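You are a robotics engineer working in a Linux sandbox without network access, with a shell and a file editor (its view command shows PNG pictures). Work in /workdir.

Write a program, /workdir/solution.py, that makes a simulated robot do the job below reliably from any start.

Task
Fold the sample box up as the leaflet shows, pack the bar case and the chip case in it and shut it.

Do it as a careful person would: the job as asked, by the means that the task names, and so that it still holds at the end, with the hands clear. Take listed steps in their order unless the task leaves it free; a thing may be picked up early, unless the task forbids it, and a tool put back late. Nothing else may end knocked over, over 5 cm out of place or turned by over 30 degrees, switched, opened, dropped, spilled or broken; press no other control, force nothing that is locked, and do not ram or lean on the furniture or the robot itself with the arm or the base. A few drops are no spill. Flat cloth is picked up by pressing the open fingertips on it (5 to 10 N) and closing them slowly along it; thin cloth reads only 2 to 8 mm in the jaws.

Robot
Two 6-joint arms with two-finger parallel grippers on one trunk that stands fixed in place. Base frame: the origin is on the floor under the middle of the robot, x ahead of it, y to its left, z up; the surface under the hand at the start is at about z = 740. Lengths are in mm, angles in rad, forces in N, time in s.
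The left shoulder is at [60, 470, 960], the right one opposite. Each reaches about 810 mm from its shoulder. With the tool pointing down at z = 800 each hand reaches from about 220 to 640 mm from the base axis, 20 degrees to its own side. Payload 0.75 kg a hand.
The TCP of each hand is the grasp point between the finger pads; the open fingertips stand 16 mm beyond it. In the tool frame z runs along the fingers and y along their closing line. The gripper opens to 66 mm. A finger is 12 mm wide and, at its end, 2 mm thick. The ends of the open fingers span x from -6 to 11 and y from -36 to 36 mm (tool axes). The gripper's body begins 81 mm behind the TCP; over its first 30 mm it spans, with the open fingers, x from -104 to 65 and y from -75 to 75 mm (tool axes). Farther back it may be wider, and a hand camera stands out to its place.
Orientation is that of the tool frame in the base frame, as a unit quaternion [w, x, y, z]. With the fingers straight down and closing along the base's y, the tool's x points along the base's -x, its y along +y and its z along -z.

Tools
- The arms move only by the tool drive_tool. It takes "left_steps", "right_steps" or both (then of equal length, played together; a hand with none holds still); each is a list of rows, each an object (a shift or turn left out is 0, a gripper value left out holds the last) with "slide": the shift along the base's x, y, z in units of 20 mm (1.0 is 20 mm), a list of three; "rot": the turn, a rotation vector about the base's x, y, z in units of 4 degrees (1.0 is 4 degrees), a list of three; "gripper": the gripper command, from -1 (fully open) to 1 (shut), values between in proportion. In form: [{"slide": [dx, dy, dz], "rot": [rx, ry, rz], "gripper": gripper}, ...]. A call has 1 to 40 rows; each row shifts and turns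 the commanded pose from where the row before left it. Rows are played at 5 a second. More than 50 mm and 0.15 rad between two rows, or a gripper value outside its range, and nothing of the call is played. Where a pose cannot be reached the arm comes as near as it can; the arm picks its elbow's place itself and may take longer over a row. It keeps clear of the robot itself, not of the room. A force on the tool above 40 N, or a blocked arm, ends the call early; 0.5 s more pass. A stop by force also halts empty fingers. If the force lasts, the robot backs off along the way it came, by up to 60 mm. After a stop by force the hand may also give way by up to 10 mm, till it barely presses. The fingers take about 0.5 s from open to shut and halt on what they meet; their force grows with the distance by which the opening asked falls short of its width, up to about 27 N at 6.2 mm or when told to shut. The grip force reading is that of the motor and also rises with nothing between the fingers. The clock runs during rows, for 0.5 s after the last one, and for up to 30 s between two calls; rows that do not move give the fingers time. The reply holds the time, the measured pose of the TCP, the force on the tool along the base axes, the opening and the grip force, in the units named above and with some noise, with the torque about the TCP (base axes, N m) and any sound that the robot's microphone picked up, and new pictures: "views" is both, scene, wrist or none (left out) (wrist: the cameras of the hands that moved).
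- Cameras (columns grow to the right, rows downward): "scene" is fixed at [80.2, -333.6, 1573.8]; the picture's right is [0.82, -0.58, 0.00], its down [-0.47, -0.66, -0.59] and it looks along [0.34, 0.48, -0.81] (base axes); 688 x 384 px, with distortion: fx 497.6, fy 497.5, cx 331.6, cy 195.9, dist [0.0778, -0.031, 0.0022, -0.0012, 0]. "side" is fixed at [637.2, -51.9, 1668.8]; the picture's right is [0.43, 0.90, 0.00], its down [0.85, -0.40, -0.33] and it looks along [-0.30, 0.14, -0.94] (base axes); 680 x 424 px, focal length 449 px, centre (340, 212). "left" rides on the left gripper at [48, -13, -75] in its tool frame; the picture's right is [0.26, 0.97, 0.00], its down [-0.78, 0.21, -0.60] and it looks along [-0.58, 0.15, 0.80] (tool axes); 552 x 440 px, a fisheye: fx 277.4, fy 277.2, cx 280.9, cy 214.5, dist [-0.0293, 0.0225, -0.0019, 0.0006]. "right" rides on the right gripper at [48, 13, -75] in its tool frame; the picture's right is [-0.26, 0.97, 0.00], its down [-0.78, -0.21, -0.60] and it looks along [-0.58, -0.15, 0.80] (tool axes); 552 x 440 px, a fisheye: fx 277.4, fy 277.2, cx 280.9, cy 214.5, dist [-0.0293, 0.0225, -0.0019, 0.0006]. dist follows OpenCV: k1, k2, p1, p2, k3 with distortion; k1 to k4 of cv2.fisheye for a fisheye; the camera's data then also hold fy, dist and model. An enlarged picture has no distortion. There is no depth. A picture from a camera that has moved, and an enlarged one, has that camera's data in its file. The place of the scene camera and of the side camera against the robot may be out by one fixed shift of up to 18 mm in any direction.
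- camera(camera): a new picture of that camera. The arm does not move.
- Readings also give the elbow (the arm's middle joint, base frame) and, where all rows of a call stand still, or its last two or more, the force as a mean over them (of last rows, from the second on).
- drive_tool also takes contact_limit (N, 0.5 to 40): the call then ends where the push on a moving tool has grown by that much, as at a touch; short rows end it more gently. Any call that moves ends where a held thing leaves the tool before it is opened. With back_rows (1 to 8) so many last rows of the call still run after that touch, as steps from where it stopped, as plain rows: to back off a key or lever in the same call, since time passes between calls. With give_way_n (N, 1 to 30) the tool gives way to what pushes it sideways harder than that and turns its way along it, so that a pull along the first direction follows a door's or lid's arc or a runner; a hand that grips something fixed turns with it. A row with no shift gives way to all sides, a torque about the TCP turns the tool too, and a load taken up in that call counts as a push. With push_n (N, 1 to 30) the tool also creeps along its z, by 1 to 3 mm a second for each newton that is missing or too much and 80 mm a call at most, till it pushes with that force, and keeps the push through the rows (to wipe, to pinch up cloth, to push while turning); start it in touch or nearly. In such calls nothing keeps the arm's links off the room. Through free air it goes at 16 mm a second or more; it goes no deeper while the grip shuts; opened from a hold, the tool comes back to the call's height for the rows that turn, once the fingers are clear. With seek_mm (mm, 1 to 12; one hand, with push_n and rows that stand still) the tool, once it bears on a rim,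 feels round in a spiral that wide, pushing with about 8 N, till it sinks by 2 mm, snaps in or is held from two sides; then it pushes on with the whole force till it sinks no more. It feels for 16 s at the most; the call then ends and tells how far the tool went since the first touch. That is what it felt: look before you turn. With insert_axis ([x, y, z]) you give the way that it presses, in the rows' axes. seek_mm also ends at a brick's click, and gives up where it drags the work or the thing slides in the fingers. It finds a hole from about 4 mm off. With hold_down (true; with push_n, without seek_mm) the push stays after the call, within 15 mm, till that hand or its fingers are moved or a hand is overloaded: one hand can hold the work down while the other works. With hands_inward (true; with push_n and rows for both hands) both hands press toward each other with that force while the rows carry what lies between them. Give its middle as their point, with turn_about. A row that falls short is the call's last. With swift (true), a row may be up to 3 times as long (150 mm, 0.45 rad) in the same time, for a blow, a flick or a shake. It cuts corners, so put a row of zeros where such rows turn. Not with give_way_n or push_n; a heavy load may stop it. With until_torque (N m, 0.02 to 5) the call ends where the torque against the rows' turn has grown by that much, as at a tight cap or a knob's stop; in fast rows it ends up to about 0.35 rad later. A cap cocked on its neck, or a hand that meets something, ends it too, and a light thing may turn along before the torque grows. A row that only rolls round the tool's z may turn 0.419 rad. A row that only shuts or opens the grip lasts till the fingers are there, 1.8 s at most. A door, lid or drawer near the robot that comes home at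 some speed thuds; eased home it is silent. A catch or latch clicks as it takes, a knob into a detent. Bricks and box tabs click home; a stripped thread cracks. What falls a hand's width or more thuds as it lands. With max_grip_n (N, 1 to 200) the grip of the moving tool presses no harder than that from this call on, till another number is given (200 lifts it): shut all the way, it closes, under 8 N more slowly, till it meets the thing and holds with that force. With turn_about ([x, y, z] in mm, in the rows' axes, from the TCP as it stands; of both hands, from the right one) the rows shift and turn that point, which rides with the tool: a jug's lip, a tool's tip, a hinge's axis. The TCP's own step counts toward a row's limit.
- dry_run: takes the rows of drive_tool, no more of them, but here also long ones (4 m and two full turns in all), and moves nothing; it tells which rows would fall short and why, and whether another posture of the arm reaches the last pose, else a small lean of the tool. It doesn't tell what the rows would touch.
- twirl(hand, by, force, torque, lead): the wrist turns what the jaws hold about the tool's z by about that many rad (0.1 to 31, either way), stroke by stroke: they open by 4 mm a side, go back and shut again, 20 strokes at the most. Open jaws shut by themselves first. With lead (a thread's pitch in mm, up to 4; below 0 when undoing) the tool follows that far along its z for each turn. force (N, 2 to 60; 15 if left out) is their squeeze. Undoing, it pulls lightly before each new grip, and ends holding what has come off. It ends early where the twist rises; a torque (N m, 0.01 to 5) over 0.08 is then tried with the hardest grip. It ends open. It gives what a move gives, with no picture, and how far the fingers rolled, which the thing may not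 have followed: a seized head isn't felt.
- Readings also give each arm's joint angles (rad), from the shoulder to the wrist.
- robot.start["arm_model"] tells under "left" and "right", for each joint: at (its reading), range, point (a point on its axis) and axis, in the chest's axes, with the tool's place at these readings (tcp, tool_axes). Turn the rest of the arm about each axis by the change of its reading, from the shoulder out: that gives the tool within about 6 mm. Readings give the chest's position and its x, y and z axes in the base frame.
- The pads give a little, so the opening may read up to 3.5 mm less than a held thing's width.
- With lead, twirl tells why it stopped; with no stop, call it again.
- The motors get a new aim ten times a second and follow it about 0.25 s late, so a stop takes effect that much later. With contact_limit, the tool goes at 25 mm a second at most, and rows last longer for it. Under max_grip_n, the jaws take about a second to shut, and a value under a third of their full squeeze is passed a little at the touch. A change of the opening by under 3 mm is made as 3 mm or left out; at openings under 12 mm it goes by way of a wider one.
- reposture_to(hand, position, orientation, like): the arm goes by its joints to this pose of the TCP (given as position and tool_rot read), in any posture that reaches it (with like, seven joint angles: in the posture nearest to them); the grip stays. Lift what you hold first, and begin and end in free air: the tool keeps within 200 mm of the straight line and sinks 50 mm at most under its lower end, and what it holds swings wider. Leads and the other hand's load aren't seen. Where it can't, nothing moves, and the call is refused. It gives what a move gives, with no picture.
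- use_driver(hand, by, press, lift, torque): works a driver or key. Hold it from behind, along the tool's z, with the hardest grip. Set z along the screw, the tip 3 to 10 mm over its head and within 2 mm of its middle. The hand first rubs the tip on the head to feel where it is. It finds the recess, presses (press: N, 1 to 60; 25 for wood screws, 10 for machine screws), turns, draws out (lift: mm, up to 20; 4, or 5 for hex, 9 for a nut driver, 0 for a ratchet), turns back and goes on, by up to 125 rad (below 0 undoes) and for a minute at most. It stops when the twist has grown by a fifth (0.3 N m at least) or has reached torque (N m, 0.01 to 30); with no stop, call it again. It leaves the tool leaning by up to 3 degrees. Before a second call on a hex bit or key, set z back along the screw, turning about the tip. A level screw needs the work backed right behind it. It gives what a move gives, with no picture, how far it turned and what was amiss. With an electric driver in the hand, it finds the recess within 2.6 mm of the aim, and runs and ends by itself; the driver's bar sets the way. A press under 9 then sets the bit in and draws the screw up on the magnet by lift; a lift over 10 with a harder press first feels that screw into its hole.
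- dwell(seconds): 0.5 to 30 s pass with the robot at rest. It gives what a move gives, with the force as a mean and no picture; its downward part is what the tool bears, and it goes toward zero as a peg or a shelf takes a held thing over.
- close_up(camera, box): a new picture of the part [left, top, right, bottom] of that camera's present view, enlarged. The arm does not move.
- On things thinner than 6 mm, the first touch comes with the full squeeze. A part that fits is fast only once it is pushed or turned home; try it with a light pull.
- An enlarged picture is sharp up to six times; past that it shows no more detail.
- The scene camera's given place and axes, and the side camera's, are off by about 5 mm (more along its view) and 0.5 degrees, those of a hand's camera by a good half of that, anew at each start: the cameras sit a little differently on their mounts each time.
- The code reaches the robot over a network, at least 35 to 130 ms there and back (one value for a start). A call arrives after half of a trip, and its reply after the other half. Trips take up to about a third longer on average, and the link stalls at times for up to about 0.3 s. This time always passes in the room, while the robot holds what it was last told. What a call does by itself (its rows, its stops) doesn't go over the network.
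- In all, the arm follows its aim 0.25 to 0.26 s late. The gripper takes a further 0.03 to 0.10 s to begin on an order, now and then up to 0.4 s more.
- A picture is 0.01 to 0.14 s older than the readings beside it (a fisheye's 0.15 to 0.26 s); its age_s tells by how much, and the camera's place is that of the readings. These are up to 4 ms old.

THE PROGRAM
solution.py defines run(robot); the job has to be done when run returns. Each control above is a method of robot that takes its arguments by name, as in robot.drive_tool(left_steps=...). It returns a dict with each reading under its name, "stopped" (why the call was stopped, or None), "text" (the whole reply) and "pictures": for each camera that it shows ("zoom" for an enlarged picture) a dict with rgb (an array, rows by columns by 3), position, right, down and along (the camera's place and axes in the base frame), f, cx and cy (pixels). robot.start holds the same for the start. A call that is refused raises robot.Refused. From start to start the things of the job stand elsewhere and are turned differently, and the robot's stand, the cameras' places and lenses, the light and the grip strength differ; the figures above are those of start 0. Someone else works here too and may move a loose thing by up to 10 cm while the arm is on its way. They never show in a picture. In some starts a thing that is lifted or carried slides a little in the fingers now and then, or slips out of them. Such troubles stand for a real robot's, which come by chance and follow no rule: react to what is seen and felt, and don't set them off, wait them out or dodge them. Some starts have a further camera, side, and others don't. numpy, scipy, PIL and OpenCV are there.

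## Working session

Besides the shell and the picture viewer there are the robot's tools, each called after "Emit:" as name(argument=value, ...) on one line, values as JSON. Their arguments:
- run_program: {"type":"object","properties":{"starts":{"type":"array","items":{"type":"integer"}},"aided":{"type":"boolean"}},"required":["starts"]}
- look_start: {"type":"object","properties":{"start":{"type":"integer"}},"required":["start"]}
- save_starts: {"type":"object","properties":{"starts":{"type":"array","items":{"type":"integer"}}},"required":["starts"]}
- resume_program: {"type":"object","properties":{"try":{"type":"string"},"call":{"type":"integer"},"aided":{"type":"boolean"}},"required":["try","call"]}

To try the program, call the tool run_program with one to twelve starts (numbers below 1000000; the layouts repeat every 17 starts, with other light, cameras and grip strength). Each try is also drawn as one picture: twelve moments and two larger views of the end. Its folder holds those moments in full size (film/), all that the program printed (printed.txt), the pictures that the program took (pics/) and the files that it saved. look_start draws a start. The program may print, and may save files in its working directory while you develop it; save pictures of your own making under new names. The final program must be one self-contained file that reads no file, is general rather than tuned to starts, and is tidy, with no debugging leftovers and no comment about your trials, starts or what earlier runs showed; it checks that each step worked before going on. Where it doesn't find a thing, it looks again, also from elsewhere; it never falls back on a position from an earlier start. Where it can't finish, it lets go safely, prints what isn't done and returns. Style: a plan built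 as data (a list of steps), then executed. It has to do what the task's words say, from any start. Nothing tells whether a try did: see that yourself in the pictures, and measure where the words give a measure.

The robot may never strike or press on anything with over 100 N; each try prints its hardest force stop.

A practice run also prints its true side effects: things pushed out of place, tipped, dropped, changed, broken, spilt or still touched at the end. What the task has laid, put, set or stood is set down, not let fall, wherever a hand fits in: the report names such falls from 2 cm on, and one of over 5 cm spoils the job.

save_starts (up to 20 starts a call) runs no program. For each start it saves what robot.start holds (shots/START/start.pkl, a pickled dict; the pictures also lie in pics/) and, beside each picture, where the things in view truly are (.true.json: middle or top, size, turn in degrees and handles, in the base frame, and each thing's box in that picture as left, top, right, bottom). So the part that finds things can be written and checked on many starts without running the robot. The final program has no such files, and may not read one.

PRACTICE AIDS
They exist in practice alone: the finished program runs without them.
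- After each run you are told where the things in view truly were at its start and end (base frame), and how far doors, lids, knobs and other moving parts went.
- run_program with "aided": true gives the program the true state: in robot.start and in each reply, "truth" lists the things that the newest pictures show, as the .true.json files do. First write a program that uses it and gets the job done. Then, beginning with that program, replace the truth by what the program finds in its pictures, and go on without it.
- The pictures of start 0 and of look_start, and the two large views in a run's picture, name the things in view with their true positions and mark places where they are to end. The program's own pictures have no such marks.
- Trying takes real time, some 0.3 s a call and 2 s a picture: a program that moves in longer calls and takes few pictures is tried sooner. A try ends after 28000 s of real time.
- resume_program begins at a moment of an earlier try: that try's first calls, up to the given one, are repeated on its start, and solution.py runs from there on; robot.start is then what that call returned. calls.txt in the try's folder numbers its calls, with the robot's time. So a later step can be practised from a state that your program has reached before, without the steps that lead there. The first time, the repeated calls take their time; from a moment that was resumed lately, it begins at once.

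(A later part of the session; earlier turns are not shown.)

View /workdir/a.png

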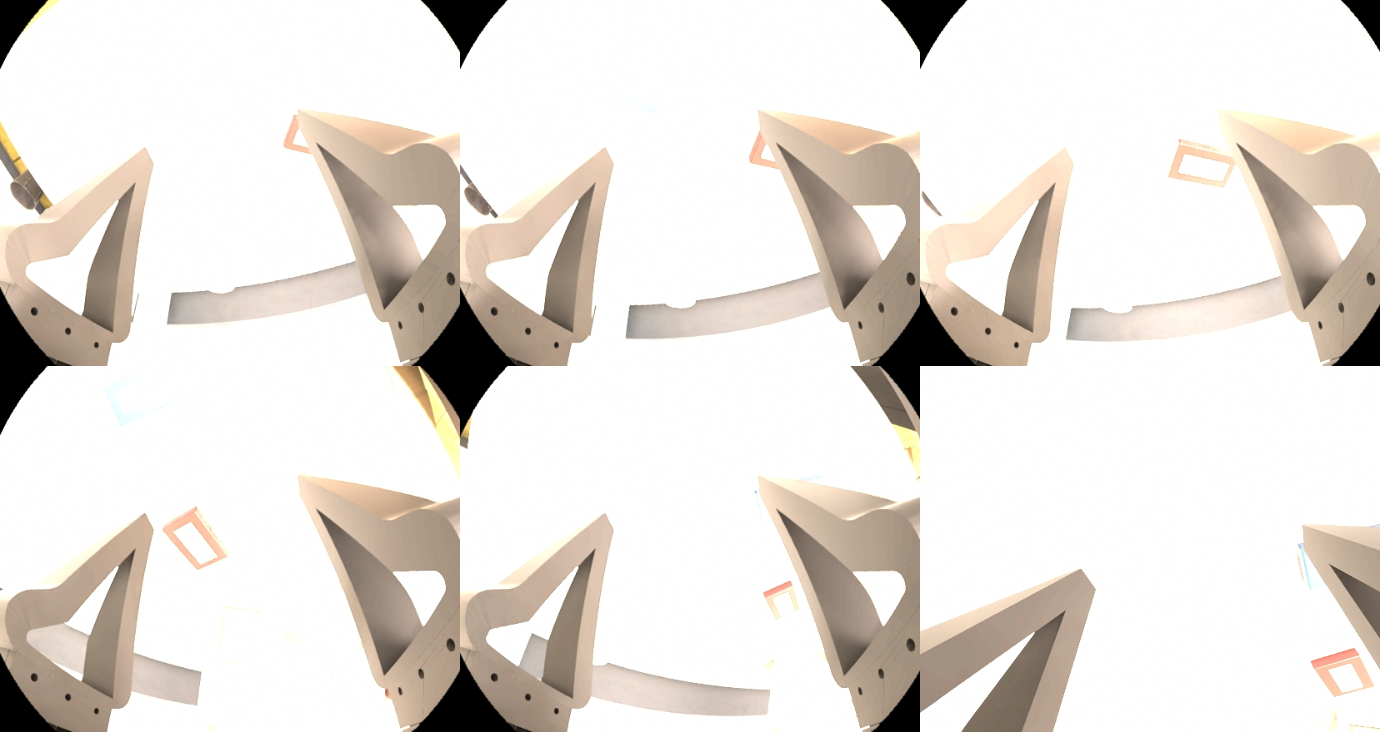

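Emit:
save_starts(starts=[110,127,144,161,178,195,212,229,101,102,103,104,105,106,107,108,109,111,112,113])

```text
shots/110: start.pkl, pics/000_scene.true.json, pics/000_right.true.json, pics/000_left.true.json, pics/000_side.true.json
shots/127: start.pkl, pics/000_scene.true.json, pics/000_right.true.json, pics/000_left.true.json, pics/000_side.true.json
shots/144: start.pkl, pics/000_scene.true.json, pics/000_right.true.json, pics/000_left.true.json, pics/000_side.true.json
shots/161: start.pkl, pics/000_scene.true.json, pics/000_right.true.json, pics/000_left.true.json, pics/000_side.true.json
shots/178: start.pkl, pics/000_scene.true.json, pics/000_right.true.json, pics/000_left.true.json, pics/000_side.true.json
shots/195: start.pkl, pics/000_scene.true.json, pics/000_right.true.json, pics/000_left.true.json, pics/000_side.true.json
shots/212: start.pkl, pics/000_scene.true.json, pics/000_right.true.json, pics/000_left.true.json, pics/000_side.true.json
shots/229: start.pkl, pics/000_scene.true.json, pics/000_right.true.json, pics/000_left.true.json, pics/000_side.true.json
shots/101: start.pkl, pics/000_scene.true.json, pics/000_right.true.json, pics/000_left.true.json, pics/000_side.true.json
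shots/102: start.pkl, pics/000_scene.true.json, pics/000_right.true.json, pics/000_left.true.json, pics/000_side.true.json
shots/103: start.pkl, pics/000_scene.true.json, pics/000_right.true.json, pics/000_left.true.json, pics/000_side.true.json
shots/104: start.pkl, pics/000_scene.true.json, pics/000_right.true.json, pics/000_left.true.json, pics/000_side.true.json
shots/105: start.pkl, pics/000_scene.true.json, pics/000_right.true.json, pics/000_left.true.json, pics/000_side.true.json
shots/106: start.pkl, pics/000_scene.true.json, pics/000_right.true.json, pics/000_left.true.json, pics/000_side.true.json
shots/107: start.pkl, pics/000_scene.true.json, pics/000_right.true.json, pics/000_left.true.json, pics/000_side.true.json
shots/108: start.pkl, pics/000_scene.true.json, pics/000_right.true.json, pics/000_left.true.json, pics/000_side.true.json
shots/109: start.pkl, pics/000_scene.true.json, pics/000_right.true.json, pics/000_left.true.json, pics/000_side.true.json
shots/111: start.pkl, pics/000_scene.true.json, pics/000_right.true.json, pics/000_left.true.json, pics/000_side.true.json
shots/112: start.pkl, pics/000_scene.true.json, pics/000_right.true.json, pics/000_left.true.json, pics/000_side.true.json
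shots/113: start.pkl, pics/000_scene.true.json, pics/000_right.true.json, pics/000_left.true.json, pics/000_side.true.json
```

```bash
cd /workdir; ls; wc -l src/*; cat src/3_sight.py
```

```text
__pycache__
a.png
b.png
build.py
c.png
cal.py
cal2.py
cs.py
data.py
dev.py
ed.py
ev.py
exp.py
fake.py
hooks.py
job.py
job_053.py
kin.py
lib.py
lib_053.py
lifts.py
ls.py
mont.py
pics
runs
rv.py
shots
solution.py
src
src_078
src_onehand
st.py
start0
stiff.py
t.py
top.py
tv.py
vis.py
  168 src/1_geometry.py
  111 src/2_models.py
  241 src/3_sight.py
  192 src/4_moving.py
   94 src/5_tracking.py
  690 src/6_job.py
 1496 total
# ---------------------------------------------------------------- seeing

def white_of(rgb):
    """The colour that a camera gives to the table, scaled to a mean of 1."""
    pixels = cv2.GaussianBlur(rgb.astype(np.float32), (0, 0), 1.5).reshape(-1, 3) + 2
    light = pixels.mean(1)
    pixels = pixels[(light > np.percentile(light, 70)) & (pixels.max(1) < 252)]
    warmth = np.log(pixels[:, 0] / pixels[:, 2])
    white = np.median(pixels[np.abs(warmth - np.percentile(warmth, 30)) < 0.06], 0)
    return white / white.mean()


def sample(image, pixels, border=cv2.BORDER_CONSTANT):
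    pixels = pixels.astype(np.float32)
    return cv2.remap(image, pixels[..., 0], pixels[..., 1], cv2.INTER_LINEAR, borderMode=border)


class View:
    """A picture with its camera's lens and pose."""

    def __init__(self, shot, white):
        self.shot, self.white = shot, white
        self.eye = np.array(shot['position'], float)
        self.axes = np.column_stack([shot['right'], shot['down'], shot['along']])
        self.colour = cv2.GaussianBlur(shot['rgb'].astype(np.float32), (0, 0), 0.7) / white.astype(np.float32)
        self.light = self.colour.mean(-1) + 4
        self.lit = np.percentile(self.light, 92)

    def project(self, points):
        shot = self.shot
        x, y, z = np.moveaxis((points - self.eye) @ self.axes, -1, 0)
        if shot.get('model') == 'fisheye':
            radius = np.maximum(np.hypot(x, y), 1e-9)
            angle = np.minimum(np.arctan2(radius, z), 1.6)
            scale = angle * np.polyval([*shot['dist'][::-1], 1], angle ** 2) / radius
            x, y = x * scale, y * scale
        else:
            x, y = x / np.maximum(z, 1e-3), y / np.maximum(z, 1e-3)
            if shot.get('model'):
                k1, k2, p1, p2, k3 = shot['dist']
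                square = np.minimum(x * x + y * y, 1.2)
                scale = np.polyval([k3, k2, k1, 1], square)
                x, y = (x * scale + 2 * p1 * x * y + p2 * (square + 2 * x * x),
                        y * scale + 2 * p2 * x * y + p1 * (square + 2 * y * y))
        pixels = np.stack([shot['cx'] + shot['f'] * x, shot['cy'] + shot.get('fy', shot['f']) * y], -1)
        return np.clip(pixels, -9999, 9999)

    def shows(self, pixels):
        return ((pixels > 3) & (pixels < vec(*self.light.shape[::-1]) - 4)).all(-1)

    def evidence(self, paint):
        """1 on and inside what has the paint, -1 on bare ground, 0 on what is dark or of another colour."""
        smooth = cv2.GaussianBlur(self.colour, (0, 0), 1.0)
        light, hue = smooth.mean(-1) + 4, cv2.cvtColor(smooth, cv2.COLOR_RGB2HSV)[..., 0]
        own = (smooth @ paint.tint > paint.share * light) & (cos(hue - paint.hue) > cos(paint.spread))
        ground = (np.ptp(smooth, axis=-1) < 0.2 * light) & (light > 0.42 * self.lit)
        own = np.uint8(own & (light > 0.1 * self.lit))
        if paint.labelled:
            for rim in cv2.findContours(own, cv2.RETR_EXTERNAL, cv2.CHAIN_APPROX_SIMPLE)[0]:
                cv2.fillConvexPoly(own, cv2.convexHull(rim), 1)
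        return np.where(own, 1, -1 * ground).astype(np.float32)


def locate(thing, views, yaws, reach, cell=4.0):
    """Search the table within reach of the thing's last place; return the best match (up to 1 a view) and its pose."""
    size, half = int(340 / cell), int((reach + 340) / cell)
    steps = np.arange(-half, half + 1) * cell
    x, y = np.meshgrid(thing.pose[0] + steps, thing.pose[1] + steps)
    ground, within_reach = np.dstack([x, y, np.full_like(x, TABLE)]), (x > 120) & (x < 720) & (np.abs(y) < 520)
    plans = [sample(view.evidence(thing.paint), view.project(ground)) * within_reach for view in views]
    best = -np.inf, None
    for yaw in yaws:
        turns, shifts = thing.placed(vec(*thing.pose[:2], yaw))
        score = 0
        for view, plan in zip(views, plans):
            shape = np.zeros((2 * size + 1,) * 2, np.float32)
            for corners, turn, shift in zip(thing.corners, turns, shifts):
                rays = corners @ turn.T + shift - view.eye
                cast = view.eye[:2] + rays[:, :2] * (TABLE - view.eye[2]) / np.minimum(rays[:, 2:], -10)
                cv2.fillConvexPoly(shape, cv2.convexHull(np.int32(16 * ((cast - thing.pose[:2]) / cell + size))), 1, shift=4)
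            ring = cv2.dilate(shape, np.ones((7, 7))) - shape
            match = cv2.matchTemplate(plan, shape, cv2.TM_CCORR) - cv2.matchTemplate(plan.clip(0), ring, cv2.TM_CCORR)
            score = score + match.clip(0) / max(1, shape.sum())
        row, column = np.unravel_index(score.argmax(), score.shape)
        if score[row, column] > best[0]:
            best = score[row, column], vec(*(thing.pose[:2] + (vec(column, row) - half + size) * cell), yaw)
    return best


def scan(thing, view, crease):
    """The two distinct angles of a crease at which the thing best covers its colour; a hidden crease keeps its angle."""
    across, down = np.meshgrid(np.arange(-1.2, 1.2, 0.025), np.arange(-0.9, 0.9, 0.025))
    rays = np.dstack([np.sin(across) * np.cos(down), np.sin(down), np.cos(across) * np.cos(down)]).reshape(-1, 3)
    rays = rays @ view.axes.T
    evidence = sample(view.evidence(thing.paint), view.project(view.eye + rays)[None])[0]
    rays, evidence = rays[evidence != 0], evidence[evidence != 0]
    expected = thing.angles[crease]

    def score(angle):
        covered = np.isfinite(thing.depth(thing.placed(angles={crease: angle}), view.eye, rays))
        return evidence[covered].sum() - 0.3 * abs(angle - expected)

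    ranked = sorted([expected, *range(0, 130, 5)], key=score, reverse=True)
    return ranked[0], next(angle for angle in ranked if abs(angle - ranked[0]) > 25)


def visible_edges(thing, view, placed):
    """The edge samples in sight: their numbers, pixels, outward normals, and which of them face bare ground."""
    points, tangents = thing.edges(placed)
    pixels = view.project(points)
    seen = np.flatnonzero(view.shows(pixels))
    rays = points[seen] - view.eye
    seen = seen[thing.depth(placed, view.eye, rays) > 1 - 0.7 / norm(rays)]
    rays = unit(points[seen] - view.eye)
    aside = unit(np.cross(rays, tangents[seen]))
    free = [[np.isinf(thing.depth(placed, view.eye, rays + s * gap * aside)) for gap in (0.001, 0.012)] for s in (1, -1)]
    free = np.all(free, 1)
    aside[free[1]] *= -1
    along = unit(view.project(points[seen] + 0.1 * tangents[seen]) - pixels[seen])
    normals = along[:, ::-1] * vec(1, -1)
    normals *= np.sign(((view.project(points[seen] + 0.1 * aside) - pixels[seen]) * normals).sum(1))[:, None]
    return seen, pixels[seen], normals, free[0] != free[1]


def strongest(steps, allowed, offsets, span):
    """For each profile the offset of its highest allowed step, and whether there is one."""
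    score = np.where(allowed, steps, 0) * (1 - 0.5 * (offsets / span) ** 2)
    rows, best = np.arange(len(score)), np.clip(score.argmax(1), 1, len(offsets) - 2)
    before, peak, after = (steps[rows, best + k] for k in (-1, 0, 1))
    fine = np.clip(0.5 * (before - after) / np.minimum(before - 2 * peak + after, -1e-6), -1, 1)
    return offsets[best] + 0.5 * fine, score.max(1) > 2


def profiles(image, pixels, normals, span):
    """Across each edge sample: the offsets, the fall of the image there, and its values inside and outside."""
    offsets = np.arange(-span - 3, span + 3.1, 0.5)
    values = sample(image, pixels[:, None] + normals[:, None] * offsets[:, None], cv2.BORDER_REPLICATE)
    return offsets[6:-6], values[:, 4:-8] - values[:, 8:-4], values[:, :-12], values[:, 12:]


def outline_offsets(thing, view, pixels, normals, span):
    """How far outward of each pixel the thing's colour gives way to the ground, and where it does so at all."""
    offsets, steps, inside, outside = profiles(view.colour @ thing.paint.tint, pixels, normals, span)
    _, _, light_inside, light_outside = profiles(view.light, pixels, normals, span)
    allowed = (inside > thing.paint.share * light_inside) & (outside / light_outside < 0.55 * inside / light_inside)
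    return strongest(steps, allowed & (light_outside > 0.75 * light_inside), offsets, span)


def robust_step(jacobian, offsets, found, span, weight, pull):
    """The change of the unknowns that best explains the edge offsets, and its information matrix."""
    step = np.zeros(len(pull))
    for turn in range(6):
        misfit = (offsets - jacobian @ step) / max(0.8, span / (2 + turn))
        weights = found / (1 + misfit ** 2) ** 2 / max(1, span / 4) ** 2
        information = jacobian.T @ (jacobian * weights[:, None]) + weight
        step = np.linalg.solve(information, jacobian.T @ (weights * offsets) + pull)
    return step, information


Fit = namedtuple('Fit', 'change covariance angles found against')


def fit(thing, view, camera, covariance, first, guess):
    """Fit the thing's outline to a hand's picture.

    The unknowns are the change of its pose (3), of the arm's joint errors (6), of the camera's seat (3)
    and of its doubtful creases. camera gives the camera's pose for such joint errors. The fit begins with
    a first change of the pose, and with the angles in guess in place of the thing's own.
    """
    creases = [name for name, doubt in thing.doubts.items() if doubt]
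    weight = np.linalg.inv(block_diag(covariance, np.diag([0.004 ** 2] * 3 + [thing.doubts[c] ** 2 for c in creases])))
    nudges = np.diag([0.05] * 3 + [1e-4] * 9 + [0.05] * len(creases))

    def pose_all(unknowns):
        view.eye, axes = camera(unknowns[3:9])
        view.axes = axes @ rotation(unknowns[9:12])
        angles = {c: guess.get(c, thing.angles[c]) + change for c, change in zip(creases, unknowns[12:])}
        return thing.placed(thing.pose + unknowns[:3], angles), angles

    unknowns = np.r_[first, np.zeros(len(weight) - 3)]
    for span in (24, 16, 10, 6, 4, 3, 3):
        seen, pixels, normals, outer = visible_edges(thing, view, pose_all(unknowns)[0])
        if outer.sum() < 12:
            return Fit(np.zeros(9), covariance, {}, 0, 0)
        seen, pixels, normals = seen[outer], pixels[outer], normals[outer]
        offsets, found = outline_offsets(thing, view, pixels, normals, span)
        jacobian = np.empty((len(seen), len(unknowns)))
        for i, nudge in enumerate(nudges):
            points = thing.edges(pose_all(unknowns + nudge)[0])[0][seen]
            jacobian[:, i] = ((view.project(points) - pixels) * normals).sum(1) / nudge[i]
        step, information = robust_step(jacobian, offsets, found, span, weight, -weight @ unknowns)
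        unknowns += step
    found &= np.abs(offsets - jacobian @ step) < 2
    across = pixels + normals * np.arange(-5, 6)[:, None, None]
    evidence, light = sample(view.evidence(thing.paint), across), sample(view.light, across)
    on_the_gripper = (evidence.mean(0) < 0) & (pixels[:, 1] > view.shot['cy'] - 50) & (light.min(0) < 0.65 * view.lit)
    even = (np.abs(evidence.mean(0)) > 0.9) & (light.min(0) > np.maximum(0.7 * light.max(0), 0.25 * view.lit))
    against = ~found & even & ~on_the_gripper
    return Fit(unknowns[:9], np.linalg.inv(information)[:9, :9], pose_all(unknowns)[1], found.sum(), against.sum())


def finger_outline(opening, eye):
    """Points on both fingers' outlines as seen from eye, with the edges' directions and outward normals."""
    samples = []
    for s in (1, -1):
        corners = np.array([(x, s * (opening / 2 + y), -up) for up in (0, 45)
                            for low, high, inner, outer in [vec(-1.82, 8.02, 0.05, 1.9) + up * vec(-0.345, 0.208, 0.092, 0.407)]
                            for x, y in ((low, inner), (high, inner), (high, outer), (low, outer))])
        faces = [unit(np.cross(corners[(i + 1) % 4] - corners[i], corners[i + 4] - corners[i])) for i in range(4)]
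        faces = [face * np.sign(face @ (corners[i] - corners.mean(0))) for i, face in enumerate(faces)]
        edges = [(i, i + 4, faces[i - 1], faces[i], np.linspace(0.05, 1, 20)) for i in range(4)]
        edges += [(i, i + 1, faces[i], vec(0, 0, 1), np.linspace(0.15, 0.85, 8)) for i in (0, 2)]
        for a, b, face, other, shares in edges:
            if (face @ (eye - corners[a])) * (other @ (eye - corners[a])) < 0:
                run = corners[b] - corners[a]
                samples += [(corners[a] + share * run, unit(run), face + other) for share in shares]
    return np.moveaxis(np.array(samples), 1, 0)


def fit_seat(view, eye, axes, opening):
    """Where a hand's camera truly sits in the fingertips' frame, from the dark fingers in its picture."""
    points, tangents, outward = finger_outline(opening, eye)
    weight = np.diag(1 / vec(3, 3, 3, 0.005, 0.005, 0.005) ** 2)

    def project(unknowns, points):
        view.eye, view.axes = eye + unknowns[:3], rotation(unknowns[3:]) @ axes
        return view.project(points)

    unknowns = np.zeros(6)
    for span in (18, 12, 6, 3, 2):
        pixels = project(unknowns, points)
        normals = unit(view.project(points + 0.1 * tangents) - pixels)[:, ::-1] * vec(1, -1)
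        normals *= np.sign(((view.project(points + 0.1 * outward) - pixels) * normals).sum(1))[:, None]
        offsets, steps, inside, outside = profiles(-view.light, pixels, normals, span)
        offsets, found = strongest(steps, (outside < 1.7 * inside) & (steps > 8), offsets, span)
        jacobian = np.column_stack([((project(unknowns + nudge, points) - pixels) * normals).sum(1) / nudge.sum()
                                    for nudge in np.diag([0.05] * 3 + [5e-4] * 3)])
        unknowns += robust_step(jacobian, offsets, found, span, weight, -weight @ unknowns)[0]
    return unknowns
```

```bash
cd /workdir; cat src/1_geometry.py src/2_models.py
```

```text
"""Fold the sample box as its leaflet shows, pack both cases in it and shut it.

Lengths are in mm and forces in N; angles are in degrees, but for the arms' joints.
The box frame has u across the box (away from the robot), v from the front wall to the lid
and z up from the table. The "back" hand is the one on the lid's side, the other is the "front" hand.
"""
import re
from collections import namedtuple

import cv2
import numpy as np
from scipy.linalg import block_diag
from scipy.spatial.transform import Rotation

TABLE = 740.0
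HANDS = ('left', 'right')


class Trouble(Exception):
    """A step did not go as it should."""


# ---------------------------------------------------------------- geometry

def vec(*parts):
    return np.array(parts, float)


def sin(angle):
    return np.sin(np.radians(angle))


def cos(angle):
    return np.cos(np.radians(angle))


def norm(v):
    return np.linalg.norm(v, axis=-1)


def unit(v):
    return v / np.maximum(norm(v), 1e-9)[..., None]


def rotation(rotvec):
    return Rotation.from_rotvec(rotvec).as_matrix()


def rotvec(matrix):
    return Rotation.from_matrix(matrix).as_rotvec()


def about(axis, angle):
    """The turn by an angle about a unit axis."""
    x, y, z = axis
    cross = np.array([[0, -z, y], [z, 0, -x], [-y, x, 0]], float)
    return np.eye(3) + sin(angle) * cross + (1 - cos(angle)) * cross @ cross


def rot_x(angle):
    return about((1, 0, 0), angle)


def rot_y(angle):
    return about((0, 1, 0), angle)


def rot_z(angle):
    return about((0, 0, 1), angle)


def tool_axes(along, closing):
    """Tool axes with the fingers along one direction and closing along another."""
    z = unit(along)
    y = unit(closing - z * (closing @ z))
    return np.column_stack([np.cross(y, z), y, z])


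DOWN = tool_axes(vec(0, 0, -1), vec(0, 1, 0))


class Frame:
    """A level place: its pose is x, y and yaw; mirror is -1 where its second axis is turned over."""

    def __init__(self, pose=(0, 0, 0), mirror=1):
        self.pose, self.mirror, self.level = vec(*pose), mirror, TABLE

    def in_room(self, pose=None):
        """The frame's origin and axes."""
        x, y, yaw = self.pose if pose is None else pose
        return vec(x, y, self.level), rot_z(yaw) * vec(1, self.mirror, 1)

    def at(self, point, axes, opening=None, finger=None):
        """The pose that brings the grip to a point, or else the fingertip that lies in the direction finger."""
        tips = vec(*point) - 3 * axes[:, 0]
        if finger is not None:
            tips -= opening / 2 * axes[:, 1] * np.sign(axes[:, 1] @ finger)
        return Pose(self, tips, axes, opening)


class Pose(namedtuple('Pose', 'frame tips axes opening')):
    """The middle between the fingertips and the tool's axes in a frame; an opening of None keeps the jaws."""

    def shifted(self, *shift):
        return self._replace(tips=self.tips + shift)

    def opened(self, opening):
        return self._replace(opening=opening)

    def in_room(self):
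        origin, axes = self.frame.in_room()
        return origin + axes @ self.tips, axes @ self.axes * vec(1, self.frame.mirror, 1)


class Arm:
    """Kinematics from the six moving joints to the middle between the fingertips."""
    JOINTS = [0, 1, 3, 4, 5, 6]

    def __init__(self, model, chest):
        self.zero = np.array(model['at'])[self.JOINTS]
        self.limits = np.array(model['range'])[self.JOINTS]
        self.points = np.array(model['point'])[self.JOINTS] + chest
        self.axes = unit(np.array(model['axis'])[self.JOINTS])
        self.tool = Rotation.from_matrix(np.array(model['tool_axes']).T).as_matrix()
        self.tips = np.array(model['tcp']) + chest + 16 * self.tool[:, 2]

    def forward(self, joints):
        """The tips' place, the tool's axes and the Jacobian (shift above, turn below)."""
        turn, shift, points, axes = np.eye(3), np.zeros(3), [], []
        for point, axis, angle in zip(self.points, self.axes, np.degrees(joints - self.zero)):
            points.append(turn @ point + shift)
            axes.append(turn @ axis)
            turn = turn @ about(axis, angle)
            shift = points[-1] - turn @ point
        tips, axes = turn @ self.tips + shift, np.array(axes)
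        return tips, turn @ self.tool, np.vstack([np.cross(axes, tips - points).T, axes.T])

    def inverse(self, tips, axes, joints):
        """The joints near the given ones that reach a pose."""
        joints = np.array(joints, float)
        for _ in range(40):
            place, turn, jacobian = self.forward(joints)
            error = np.r_[tips - place, 200 * rotvec(axes @ turn.T)]
            if np.abs(error).max() < 0.01:
                break
            jacobian[3:] *= 200
            step = np.linalg.solve(jacobian.T @ jacobian + 4 * np.eye(6), jacobian.T @ error)
            joints += step * min(1, 0.3 / np.abs(step).max())
        return joints

    def solve(self, tips, axes):
        """The joints that reach a pose in the working posture, elbow up."""
        joints = vec(0.8, 0.6, 1.5, 0, 1, 0)
        _, turn, jacobian = self.forward(joints)
        roll = np.arctan2(axes[:, 0] @ turn[:, 1], axes[:, 0] @ turn[:, 0])
        joints[5] = roll * np.sign(jacobian[3:, 5] @ turn[:, 2])
        joints = self.inverse(tips, axes, joints)
        joints[5] = (joints[5] + np.pi) % (2 * np.pi) - np.pi
        return joints

    def ease(self, tips, axes):
        """Above zero where a pose is clear of full stretch, a straight wrist and the joints' stops."""
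        joints = self.solve(tips, axes)
        stretch = norm(tips - 216 * axes[:, 2] - self.points[1])
        room = min((joints - self.limits[:, 0]).min(), (self.limits[:, 1] - joints).min())
        return min((590 - stretch) / 100, joints[4] - 0.3, 2 * room)


# ---------------------------------------------------------------- the things

Panel = namedtuple('Panel', 'parent hinge outward outline')
CARD = 3.0

# tint weighs a colour so that the paint comes out above grey, by at least a share of its brightness
Paint = namedtuple('Paint', 'tint share hue spread labelled')
BROWN = Paint(np.float32([1, 0, -1]), 0.24, 31, 12, False)
BLUE = Paint(np.float32([-1, 0, 1]), 0.32, 218, 12, True)
RED = Paint(np.float32([1, -1, 0]), 0.36, 1, 11, True)


def blank():
    """The flat blank's panels; those at +u are 'far', those at -u 'near'."""
    def both(*half):
        return [*half, *[(-u, v) for u, v in half[::-1]]]

    panels = {
        'base': Panel(None, None, None, both((71.5, -56.5), (71.5, 56.5))),
        'front wall': Panel('base', (0, -56.5), (0, -1), both((72, -114.3), (72, -56.5))),
        'wall top': Panel('front wall', (0, -114.3), (0, -1), both((68.5, -121.2), (68.5, -114.3))),
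        'inner wall': Panel('wall top', (0, -121.2), (0, -1), both((66, -177.5), (68.5, -121.2))),
        'back wall': Panel('base', (0, 56.5), (0, 1), both((71.5, 56.5), (71.5, 114.6))),
        'lid': Panel('back wall', (0, 114.6), (0, 1), both((67.5, 114.6), (67.5, 217.4))),
        'flap': Panel('lid', (0, 217.4), (0, 1), both((62, 217.4), (50.5, 267.5)))}
    side = [(71.5, -53.3), (129.5, -53.3), (129.5, 53.3), (71.5, 53.3)]
    ear = [(74.5, 53.3), (128, 53.3), (128, 93), (118, 113), (74.5, 113)]
    wing = [(66.7, 121), (76, 123), (87, 130), (98, 144), (108, 160), (117, 176), (117, 191), (66.7, 211)]
    tab = [(21, -177.5), (23, -180.3), (55, -180.3), (57, -177.5)]
    for name, s in (('far', 1), ('near', -1)):
        panels[f'{name} side'] = Panel('base', (s * 71.5, 0), (s, 0), side * vec(s, 1))
        panels[f'{name} wing'] = Panel('lid', (s * 66.7, 0), (s, 0), wing * vec(s, 1))
        panels[f'{name} tab'] = Panel('inner wall', (0, -177.5), (0, -1), tab * vec(s, 1))
        for end, e in (('back', 1), ('front', -1)):
            panels[f'{name} {end} ear'] = Panel(f'{name} side', (0, e * 53.3), (0, e), ear * vec(s, e))
    return panels


class Thing(Frame):
    """Convex slabs on hinges that lie on the table, and what is known of their pose.

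    doubts tell by how much each crease may differ from its angle.
    """

    def __init__(self, name, panels, thickness, paint):
        super().__init__(vec(400, 0, 0))
        self.name, self.panels, self.thickness, self.paint = name, panels, thickness, paint
        self.angles = dict.fromkeys(panels, 0.0)
        self.doubts = dict.fromkeys(panels, 0.0)
        self.planes = np.tile(vec(0, 0, 1, 1e6), (len(panels), 10, 1))
        self.corners, samples = [], []
        for i, panel in enumerate(panels.values()):
            outline = np.c_[panel.outline, np.zeros(len(panel.outline))]
            faces = [vec(0, 0, s * thickness / 2) for s in (1, -1)]
            self.corners.append(np.vstack([outline + face for face in faces]))
            planes = [np.r_[unit(face), thickness / 2] for face in faces]
            for a, b in zip(outline, np.roll(outline, -1, 0)):
                normal = np.cross(unit(b - a), (0, 0, 1))
                normal *= np.sign(normal @ (a - outline.mean(0)))
                planes.append(np.r_[normal, normal @ a])
                edges = [(a + face, b + face) for face in faces] + [(a + faces[0], a + faces[1])]
                for start, end in edges:
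                    count = int((norm(end - start) - 3) / 4)
                    for along in (np.arange(count) + 1) / (count + 1):
                        samples.append(np.r_[i, start + along * (end - start), unit(end - start)])
            self.planes[i, :len(planes)] = planes
        samples = np.array(samples)
        self.owner, self.points, self.tangents = samples[:, 0].astype(int), samples[:, 1:4], samples[:, 4:]

    def placed(self, pose=None, angles=None):
        """For each panel the turn and the shift from the flat drawing to the robot's frame."""
        angles = {**self.angles, **(angles or {})}
        origin, axes = self.in_room(pose)
        found = {}
        for name, panel in self.panels.items():
            if panel.parent is None:
                found[name] = axes, origin + vec(0, 0, self.thickness / 2)
                continue
            turn, shift = found[panel.parent]
            fold, hinge = about((panel.outward[1], -panel.outward[0], 0), angles[name]), vec(*panel.hinge, 0)
            found[name] = turn @ fold, shift + turn @ (hinge - fold @ hinge)
        return np.array([f[0] for f in found.values()]), np.array([f[1] for f in found.values()])

    def edges(self, placed):
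        """Points along all edges, and the edges' directions there."""
        turns, shifts = placed[0][self.owner], placed[1][self.owner]
        return np.einsum('nij,nj->ni', turns, self.points) + shifts, np.einsum('nij,nj->ni', turns, self.tangents)

    def extent(self):
        """How far the thing reaches beyond its origin along the robot's axes."""
        return self.edges(self.placed())[0].max(0) - self.in_room()[0]

    def depth(self, placed, eye, rays):
        """How far along each ray the thing is hit; infinite where it is missed."""
        normals = np.einsum('nij,nmj->nmi', placed[0], self.planes[..., :3])
        gaps = self.planes[..., 3] - np.einsum('nmi,ni->nm', normals, eye - placed[1])
        rates = (normals.reshape(-1, 3) @ rays.T).reshape(*gaps.shape, -1) + 1e-12
        hits = gaps[..., None] / rates
        enter, leave = np.where(rates < 0, hits, 0).max(1), np.where(rates > 0, hits, np.inf).min(1)
        return np.where(enter < leave, enter, np.inf).min(0)


def sample_box():
    return Thing('sample box', blank(), CARD, BROWN)


def case(name, length, width, paint):
    outline = [(-1, -1), (1, -1), (1, 1), (-1, 1)] * vec(length, width) / 2
    return Thing(name, {name: Panel(None, None, None, outline)}, 16.0, paint)
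```

```bash
cd /workdir; cat src/4_moving.py src/5_tracking.py
```

```text
# ---------------------------------------------------------------- moving

ROOM = Frame()
ROW = 0.2


def row_between(start, end):
    """The row that takes the commanded pose of the fingertips toward an end, and the pose that it reaches."""
    grasp = [tips - 16 * axes[:, 2] for tips, axes in (start, end)]
    shift, turn = grasp[1] - grasp[0], rotvec(end[1] @ start[1].T)
    share = 1 / max(1, norm(shift) / 48, norm(turn) / 0.145)
    axes = rotation(share * turn) @ start[1]
    row = {'slide': (share * shift / 20).tolist(), 'rot': (np.degrees(share * turn) / 4).tolist()}
    return row, (grasp[0] + share * shift + 16 * axes[:, 2], axes)


class Hand:
    """One arm, and the commands that bring its fingertips to a pose in spite of its soft joints."""
    LAG = vec(2.6, 18.8, 8, 2.6, 3.4, 3.3) / 1000           # rad by which friction holds a joint back
    STIFFNESS = vec(150, 300, 230, 70, 50, 15) * 1000       # N mm per rad
    SAG = vec(0, 35, -10, 0, 3, 0) / 1000                   # rad, and below per mm of the hand's lever
    SAG_BY_LEVER = vec(0, -80, -10, 50, 160, 0) / 1e6

    def __init__(self, rig, side):
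        self.rig, self.side = rig, side
        self.arm = Arm(rig.reply['arm_model'][side], vec(*rig.reply['chest position']))
        self.own = Frame(mirror=1 if side == 'left' else -1)
        self.errors, self.sense = np.zeros((2, 6))
        self.picked_at = None
        self.halt()

    def halt(self):
        """Take the pose that is read as the one that is commanded, as the robot does at a stop."""
        self.sent, self.aimed, self.trim = self.read(), self.joints(), np.zeros(6)

    def read(self):
        w, *xyz = self.rig.reply[f'{self.side}_tool_rot']
        axes = Rotation.from_quat([*xyz, w]).as_matrix()
        return vec(*self.rig.reply[f'{self.side}_position']) + 16 * axes[:, 2], axes

    def joints(self):
        return self.arm.inverse(*self.read(), vec(*self.rig.reply[f'{self.side}_joint angles'])[Arm.JOINTS])

    @property
    def width(self):
        return self.rig.reply[f'{self.side}_width']

    def aim(self):
        return self.arm.forward(self.aimed + self.errors)[:2]

    def here(self):
        tips, axes = self.aim()
        return Pose(ROOM, tips - vec(0, 0, TABLE), axes, None)

    def miss(self):
        """The shift and the turn from where the hand is to where it is meant to be."""
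        (tips, axes), (true_tips, true_axes, _) = self.aim(), self.arm.forward(self.joints() + self.errors)
        return tips - true_tips, rotvec(axes @ true_axes.T)

    def ease(self, pose):
        return self.arm.ease(*pose.in_room())

    def command(self, joints, sense, push):
        """The pose to command for true joints that are reached in a sense while exerting a force."""
        _, axes, jacobian = self.arm.forward(joints)
        lever = -jacobian[2] - np.cross(jacobian[3:].T, -110 * axes[:, 2])[:, 2]
        give = self.SAG + self.SAG_BY_LEVER * lever + self.LAG * sense + jacobian[:3].T @ push / self.STIFFNESS
        tips, axes, _ = self.arm.forward(joints - self.errors + give)
        return tips + self.trim[:3], rotation(self.trim[3:]) @ axes

    def plan(self, *poses, speed=120, spin=32, push=(0, 0, 0), rest=0):
        """The commands that pass through poses in straight lines, exerting a force given in their frame, and then rest."""
        push = poses[0].frame.in_room()[1] @ vec(*push)
        (tips, axes), joints, commands = self.aim(), self.joints() + self.errors, []
        for pose in poses:
            end_tips, end_axes = pose.in_room()
            shift, turn = end_tips - tips, rotvec(end_axes @ axes.T)
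            count = int(max(norm(shift) / speed, np.degrees(norm(turn)) / spin) / ROW - 1e-6) + 1
            for share in np.arange(1, count + 1) / count:
                change = self.arm.inverse(tips + share * shift, rotation(share * turn) @ axes, joints) - joints
                joints = joints + change
                sense = self.sense = np.where(np.abs(change) > 4e-4, np.sign(change), self.sense)
                if push.any():
                    strain = self.arm.forward(joints)[2][:3].T @ push / self.STIFFNESS
                    sense = np.where(np.abs(change) > 3e-3, sense, 0.7 * np.clip(2 * strain / self.LAG, -1, 1))
                commands.append((self.command(joints, sense, push), pose.opening))
            tips, axes = end_tips, end_axes
        for row in range(rest):
            commands.append((self.command(joints, 0, push) if push.any() and row >= 2 else commands[-1][0], None))
        self.aimed = joints - self.errors
        return commands

    def rows(self, commands):
        """The rows that carry commands out, and the commanded pose before and after each."""
        rows, sent = [], [self.sent]
        for target, opening in commands:
            row, reached = row_between(sent[-1], target)
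            rows.append(row if opening is None else {**row, 'gripper': float(np.clip(1 - opening / 33, -1, 1))})
            sent.append(reached)
        return rows, sent

    def work(self, *poses, squeeze=200, **how):
        self.rig.play({self: self.plan(*poses, **how)}, squeeze)

    def go(self, *poses, gain=1.0, **how):
        """Move through free air, and trim later commands by the miss."""
        self.work(*poses, **how)
        shift, turn = self.miss()
        self.trim += gain * np.r_[np.clip(shift, -8, 8), 0.5 * turn]

    def settle(self):
        for _ in range(3):
            if norm(self.miss()[0]) > 0.8:
                self.go(self.here(), gain=0.6)

    def travel(self, pose, speed=200):
        """Go straight to a pose, turning the tool the way that the joints allow."""
        if self.ease(pose) < -0.2:
            raise Trouble(f'the {self.side} hand cannot reach there')
        (start, _), end = self.aim(), pose.in_room()
        first, last = self.aimed + self.errors, self.arm.solve(*end)
        count = int(np.abs(last - first).max() / 0.4) + 1
        way = [Pose(ROOM, start + share * (end[0] - start) - vec(0, 0, TABLE),
                    self.arm.forward(first + share * (last - first))[1], pose.opening)
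               for share in np.arange(1, count) / count]
        self.go(*way, pose, speed=speed, rest=1)

    def jaws(self, opening, rest=3):
        self.work(self.here().opened(opening), rest=rest)

    def rise(self, height, speed=120):
        here = self.here()
        if here.tips[2] < height - 1:
            self.work(here.shifted(0, 0, height - here.tips[2]), speed=speed)

    def back_off(self, distance):
        here = self.here()
        self.work(here.shifted(*-distance * here.axes[:, 2]), speed=80)


class Rig:
    """The robot, its latest readings and its two hands."""

    def __init__(self, robot):
        self.robot, self.reply, self.clicks = robot, robot.start, 0
        self.hands = {side: Hand(self, side) for side in HANDS}

    def call(self, name, **arguments):
        try:
            reply = getattr(self.robot, name)(**arguments)
        except self.robot.Refused as refusal:
            raise Trouble(f'{name} was refused: {refusal}') from refusal
        if 'left_position' in reply:
            self.reply = reply
        self.clicks += sum(line.count('click') for line in reply['text'].splitlines() if line.startswith('heard'))
        return reply

    def wait(self, seconds):
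        self.call('dwell', seconds=seconds)

    def picture(self, camera):
        return self.call('camera', camera=camera)['pictures'][camera]

    def play(self, plans, squeeze=200):
        """Play each hand's commands, all of one length, together, with a limit on the grip's force."""
        while left := min(map(len, plans.values())):
            parts = {hand: hand.rows(commands[:40]) for hand, commands in plans.items()}
            steps = {f'{hand.side}_steps': rows for hand, (rows, _) in parts.items()}
            reply = self.call('drive_tool', max_grip_n=squeeze, **steps)
            stop, done = reply['stopped'], min(left, 40)
            if stop and ('left the tool' not in stop or any(hand.picked_at and hand.width < 40 for hand in plans)):
                for hand in self.hands.values():
                    hand.halt()
                raise Trouble(stop.split(';')[0])
            if stop and (row := re.search(r'row (\d+)', stop)):
                done = int(row[1])
            for hand, (_, sent) in parts.items():
                hand.sent = sent[done]
            if stop:
                self.take_up_commands()
            elif 'out of reach' in reply['text']:
                for hand in plans:
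                    hand.aimed = hand.joints()
                raise Trouble('a hand fell short')
            plans = {hand: commands[done:] for hand, commands in plans.items()}

    def take_up_commands(self):
        """Command again what a harmless stop has reset."""
        self.call('drive_tool', **{f'{side}_steps': [row_between(hand.read(), hand.sent)[0]]
                                   for side, hand in self.hands.items()})


# ---------------------------------------------------------------- keeping track

class Eye:
    """A hand's camera and its seat in the fingertips' frame."""

    def __init__(self, hand, shot):
        tips, axes = hand.read()
        view = View(shot, np.ones(3))
        self.hand, self.seats = hand, []
        self.told = axes.T @ (view.eye - tips), axes.T @ view.axes
        self.seat = self.told

    def refine(self, view):
        """Improve the seat with one more picture of the open fingers."""
        self.seats.append(fit_seat(View(view.shot, view.white), *self.told, self.hand.width))
        change = np.median(self.seats, 0)
        self.seat = self.told[0] + change[:3], rotation(change[3:]) @ self.told[1]

    def camera(self, shot, errors):
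        """The camera's pose at a shot, as a function of a change of the joint errors."""
        view, arm = View(shot, np.ones(3)), self.hand.arm
        axes = Rotation.from_matrix(view.axes @ self.told[1].T).as_matrix()
        joints = arm.inverse(view.eye - axes @ self.told[0], axes, self.hand.joints()) + errors

        def pose(change):
            tips, axes, _ = arm.forward(joints + change)
            return tips + axes @ self.seat[0], axes @ self.seat[1]

        return pose


class Tracker:
    """The things' poses and the arms' joint errors, kept as one Gaussian that each hand's picture narrows."""
    PASSING = np.diag([0] * 3 + [0.003 ** 2] * 6)       # the part of the joint errors that changes with posture

    def __init__(self, rig, things):
        shots = rig.reply['pictures']
        self.rig, self.things = rig, things
        self.whites = {camera: white_of(shot['rgb']) for camera, shot in shots.items()}
        self.eyes = {side: Eye(hand, shots[side]) for side, hand in rig.hands.items()}
        self.errors = {side: np.zeros(6) for side in HANDS}
        self.slots = {side: np.arange(6) + 6 * i for i, side in enumerate(HANDS)}
        self.slots.update({thing.name: np.arange(3) + 12 + 3 * i for i, thing in enumerate(things)})
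        self.covariance = np.diag([0.03 ** 2] * 12 + [1.0] * 3 * len(things))

    def view(self, camera):
        view = View(self.rig.picture(camera), self.whites[camera])
        if camera in self.eyes:
            view.eye, view.axes = self.eyes[camera].camera(view.shot, self.errors[camera])(0)
        return view

    def loosen(self, thing, shift, turn):
        """Allow for a thing having moved."""
        slot = self.slots[thing.name]
        self.covariance[slot, slot] += vec(shift, shift, turn) ** 2

    def search(self, thing, views, yaws, reach):
        """Look for a thing all over the table; return whether it was found."""
        score, pose = locate(thing, views, yaws, reach)
        if score > 0.6:
            thing.pose = pose
            self.loosen(thing, 30, 8)
        return score > 0.6

    def update(self, thing, side, view, wide=False, other_guesses=()):
        """Take in a hand's picture of a thing; return whether it agrees with what is known."""
        chosen = np.r_[self.slots[thing.name], self.slots[side]]
        prior = self.covariance[np.ix_(chosen, chosen)] + self.PASSING
        camera = self.eyes[side].camera(view.shot, self.errors[side])
        first = np.zeros(3)
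        if wide:
            view.eye, view.axes = camera(0)
            first = locate(thing, [view], thing.pose[2] + np.arange(-12, 13, 6), 60)[1] - thing.pose
        result = fit(thing, view, camera, prior, first, {})
        for guess in other_guesses:
            other = fit(thing, view, camera, prior, first, guess)
            if other.found - 2 * other.against > result.found - 2 * result.against + 25:
                result = other
        surprise = np.abs(result.change) / np.sqrt(np.diag(prior))
        if result.found < 25 or result.against > 8 + 0.2 * result.found or surprise[:3].max() > 4:
            return False
        gain = self.covariance[:, chosen] @ np.linalg.inv(prior)
        change = gain @ result.change
        self.covariance -= gain @ (prior - result.covariance) @ gain.T
        for each in self.things:
            each.pose = each.pose + change[self.slots[each.name]]
        for name, hand in self.rig.hands.items():
            self.errors[name] = self.errors[name] + change[self.slots[name]]
            hand.errors = hand.errors + change[self.slots[name]]
        self.rig.hands[side].errors = self.errors[side] + result.change[3:] - change[self.slots[side]]
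        thing.angles.update(result.angles)
        return True
```

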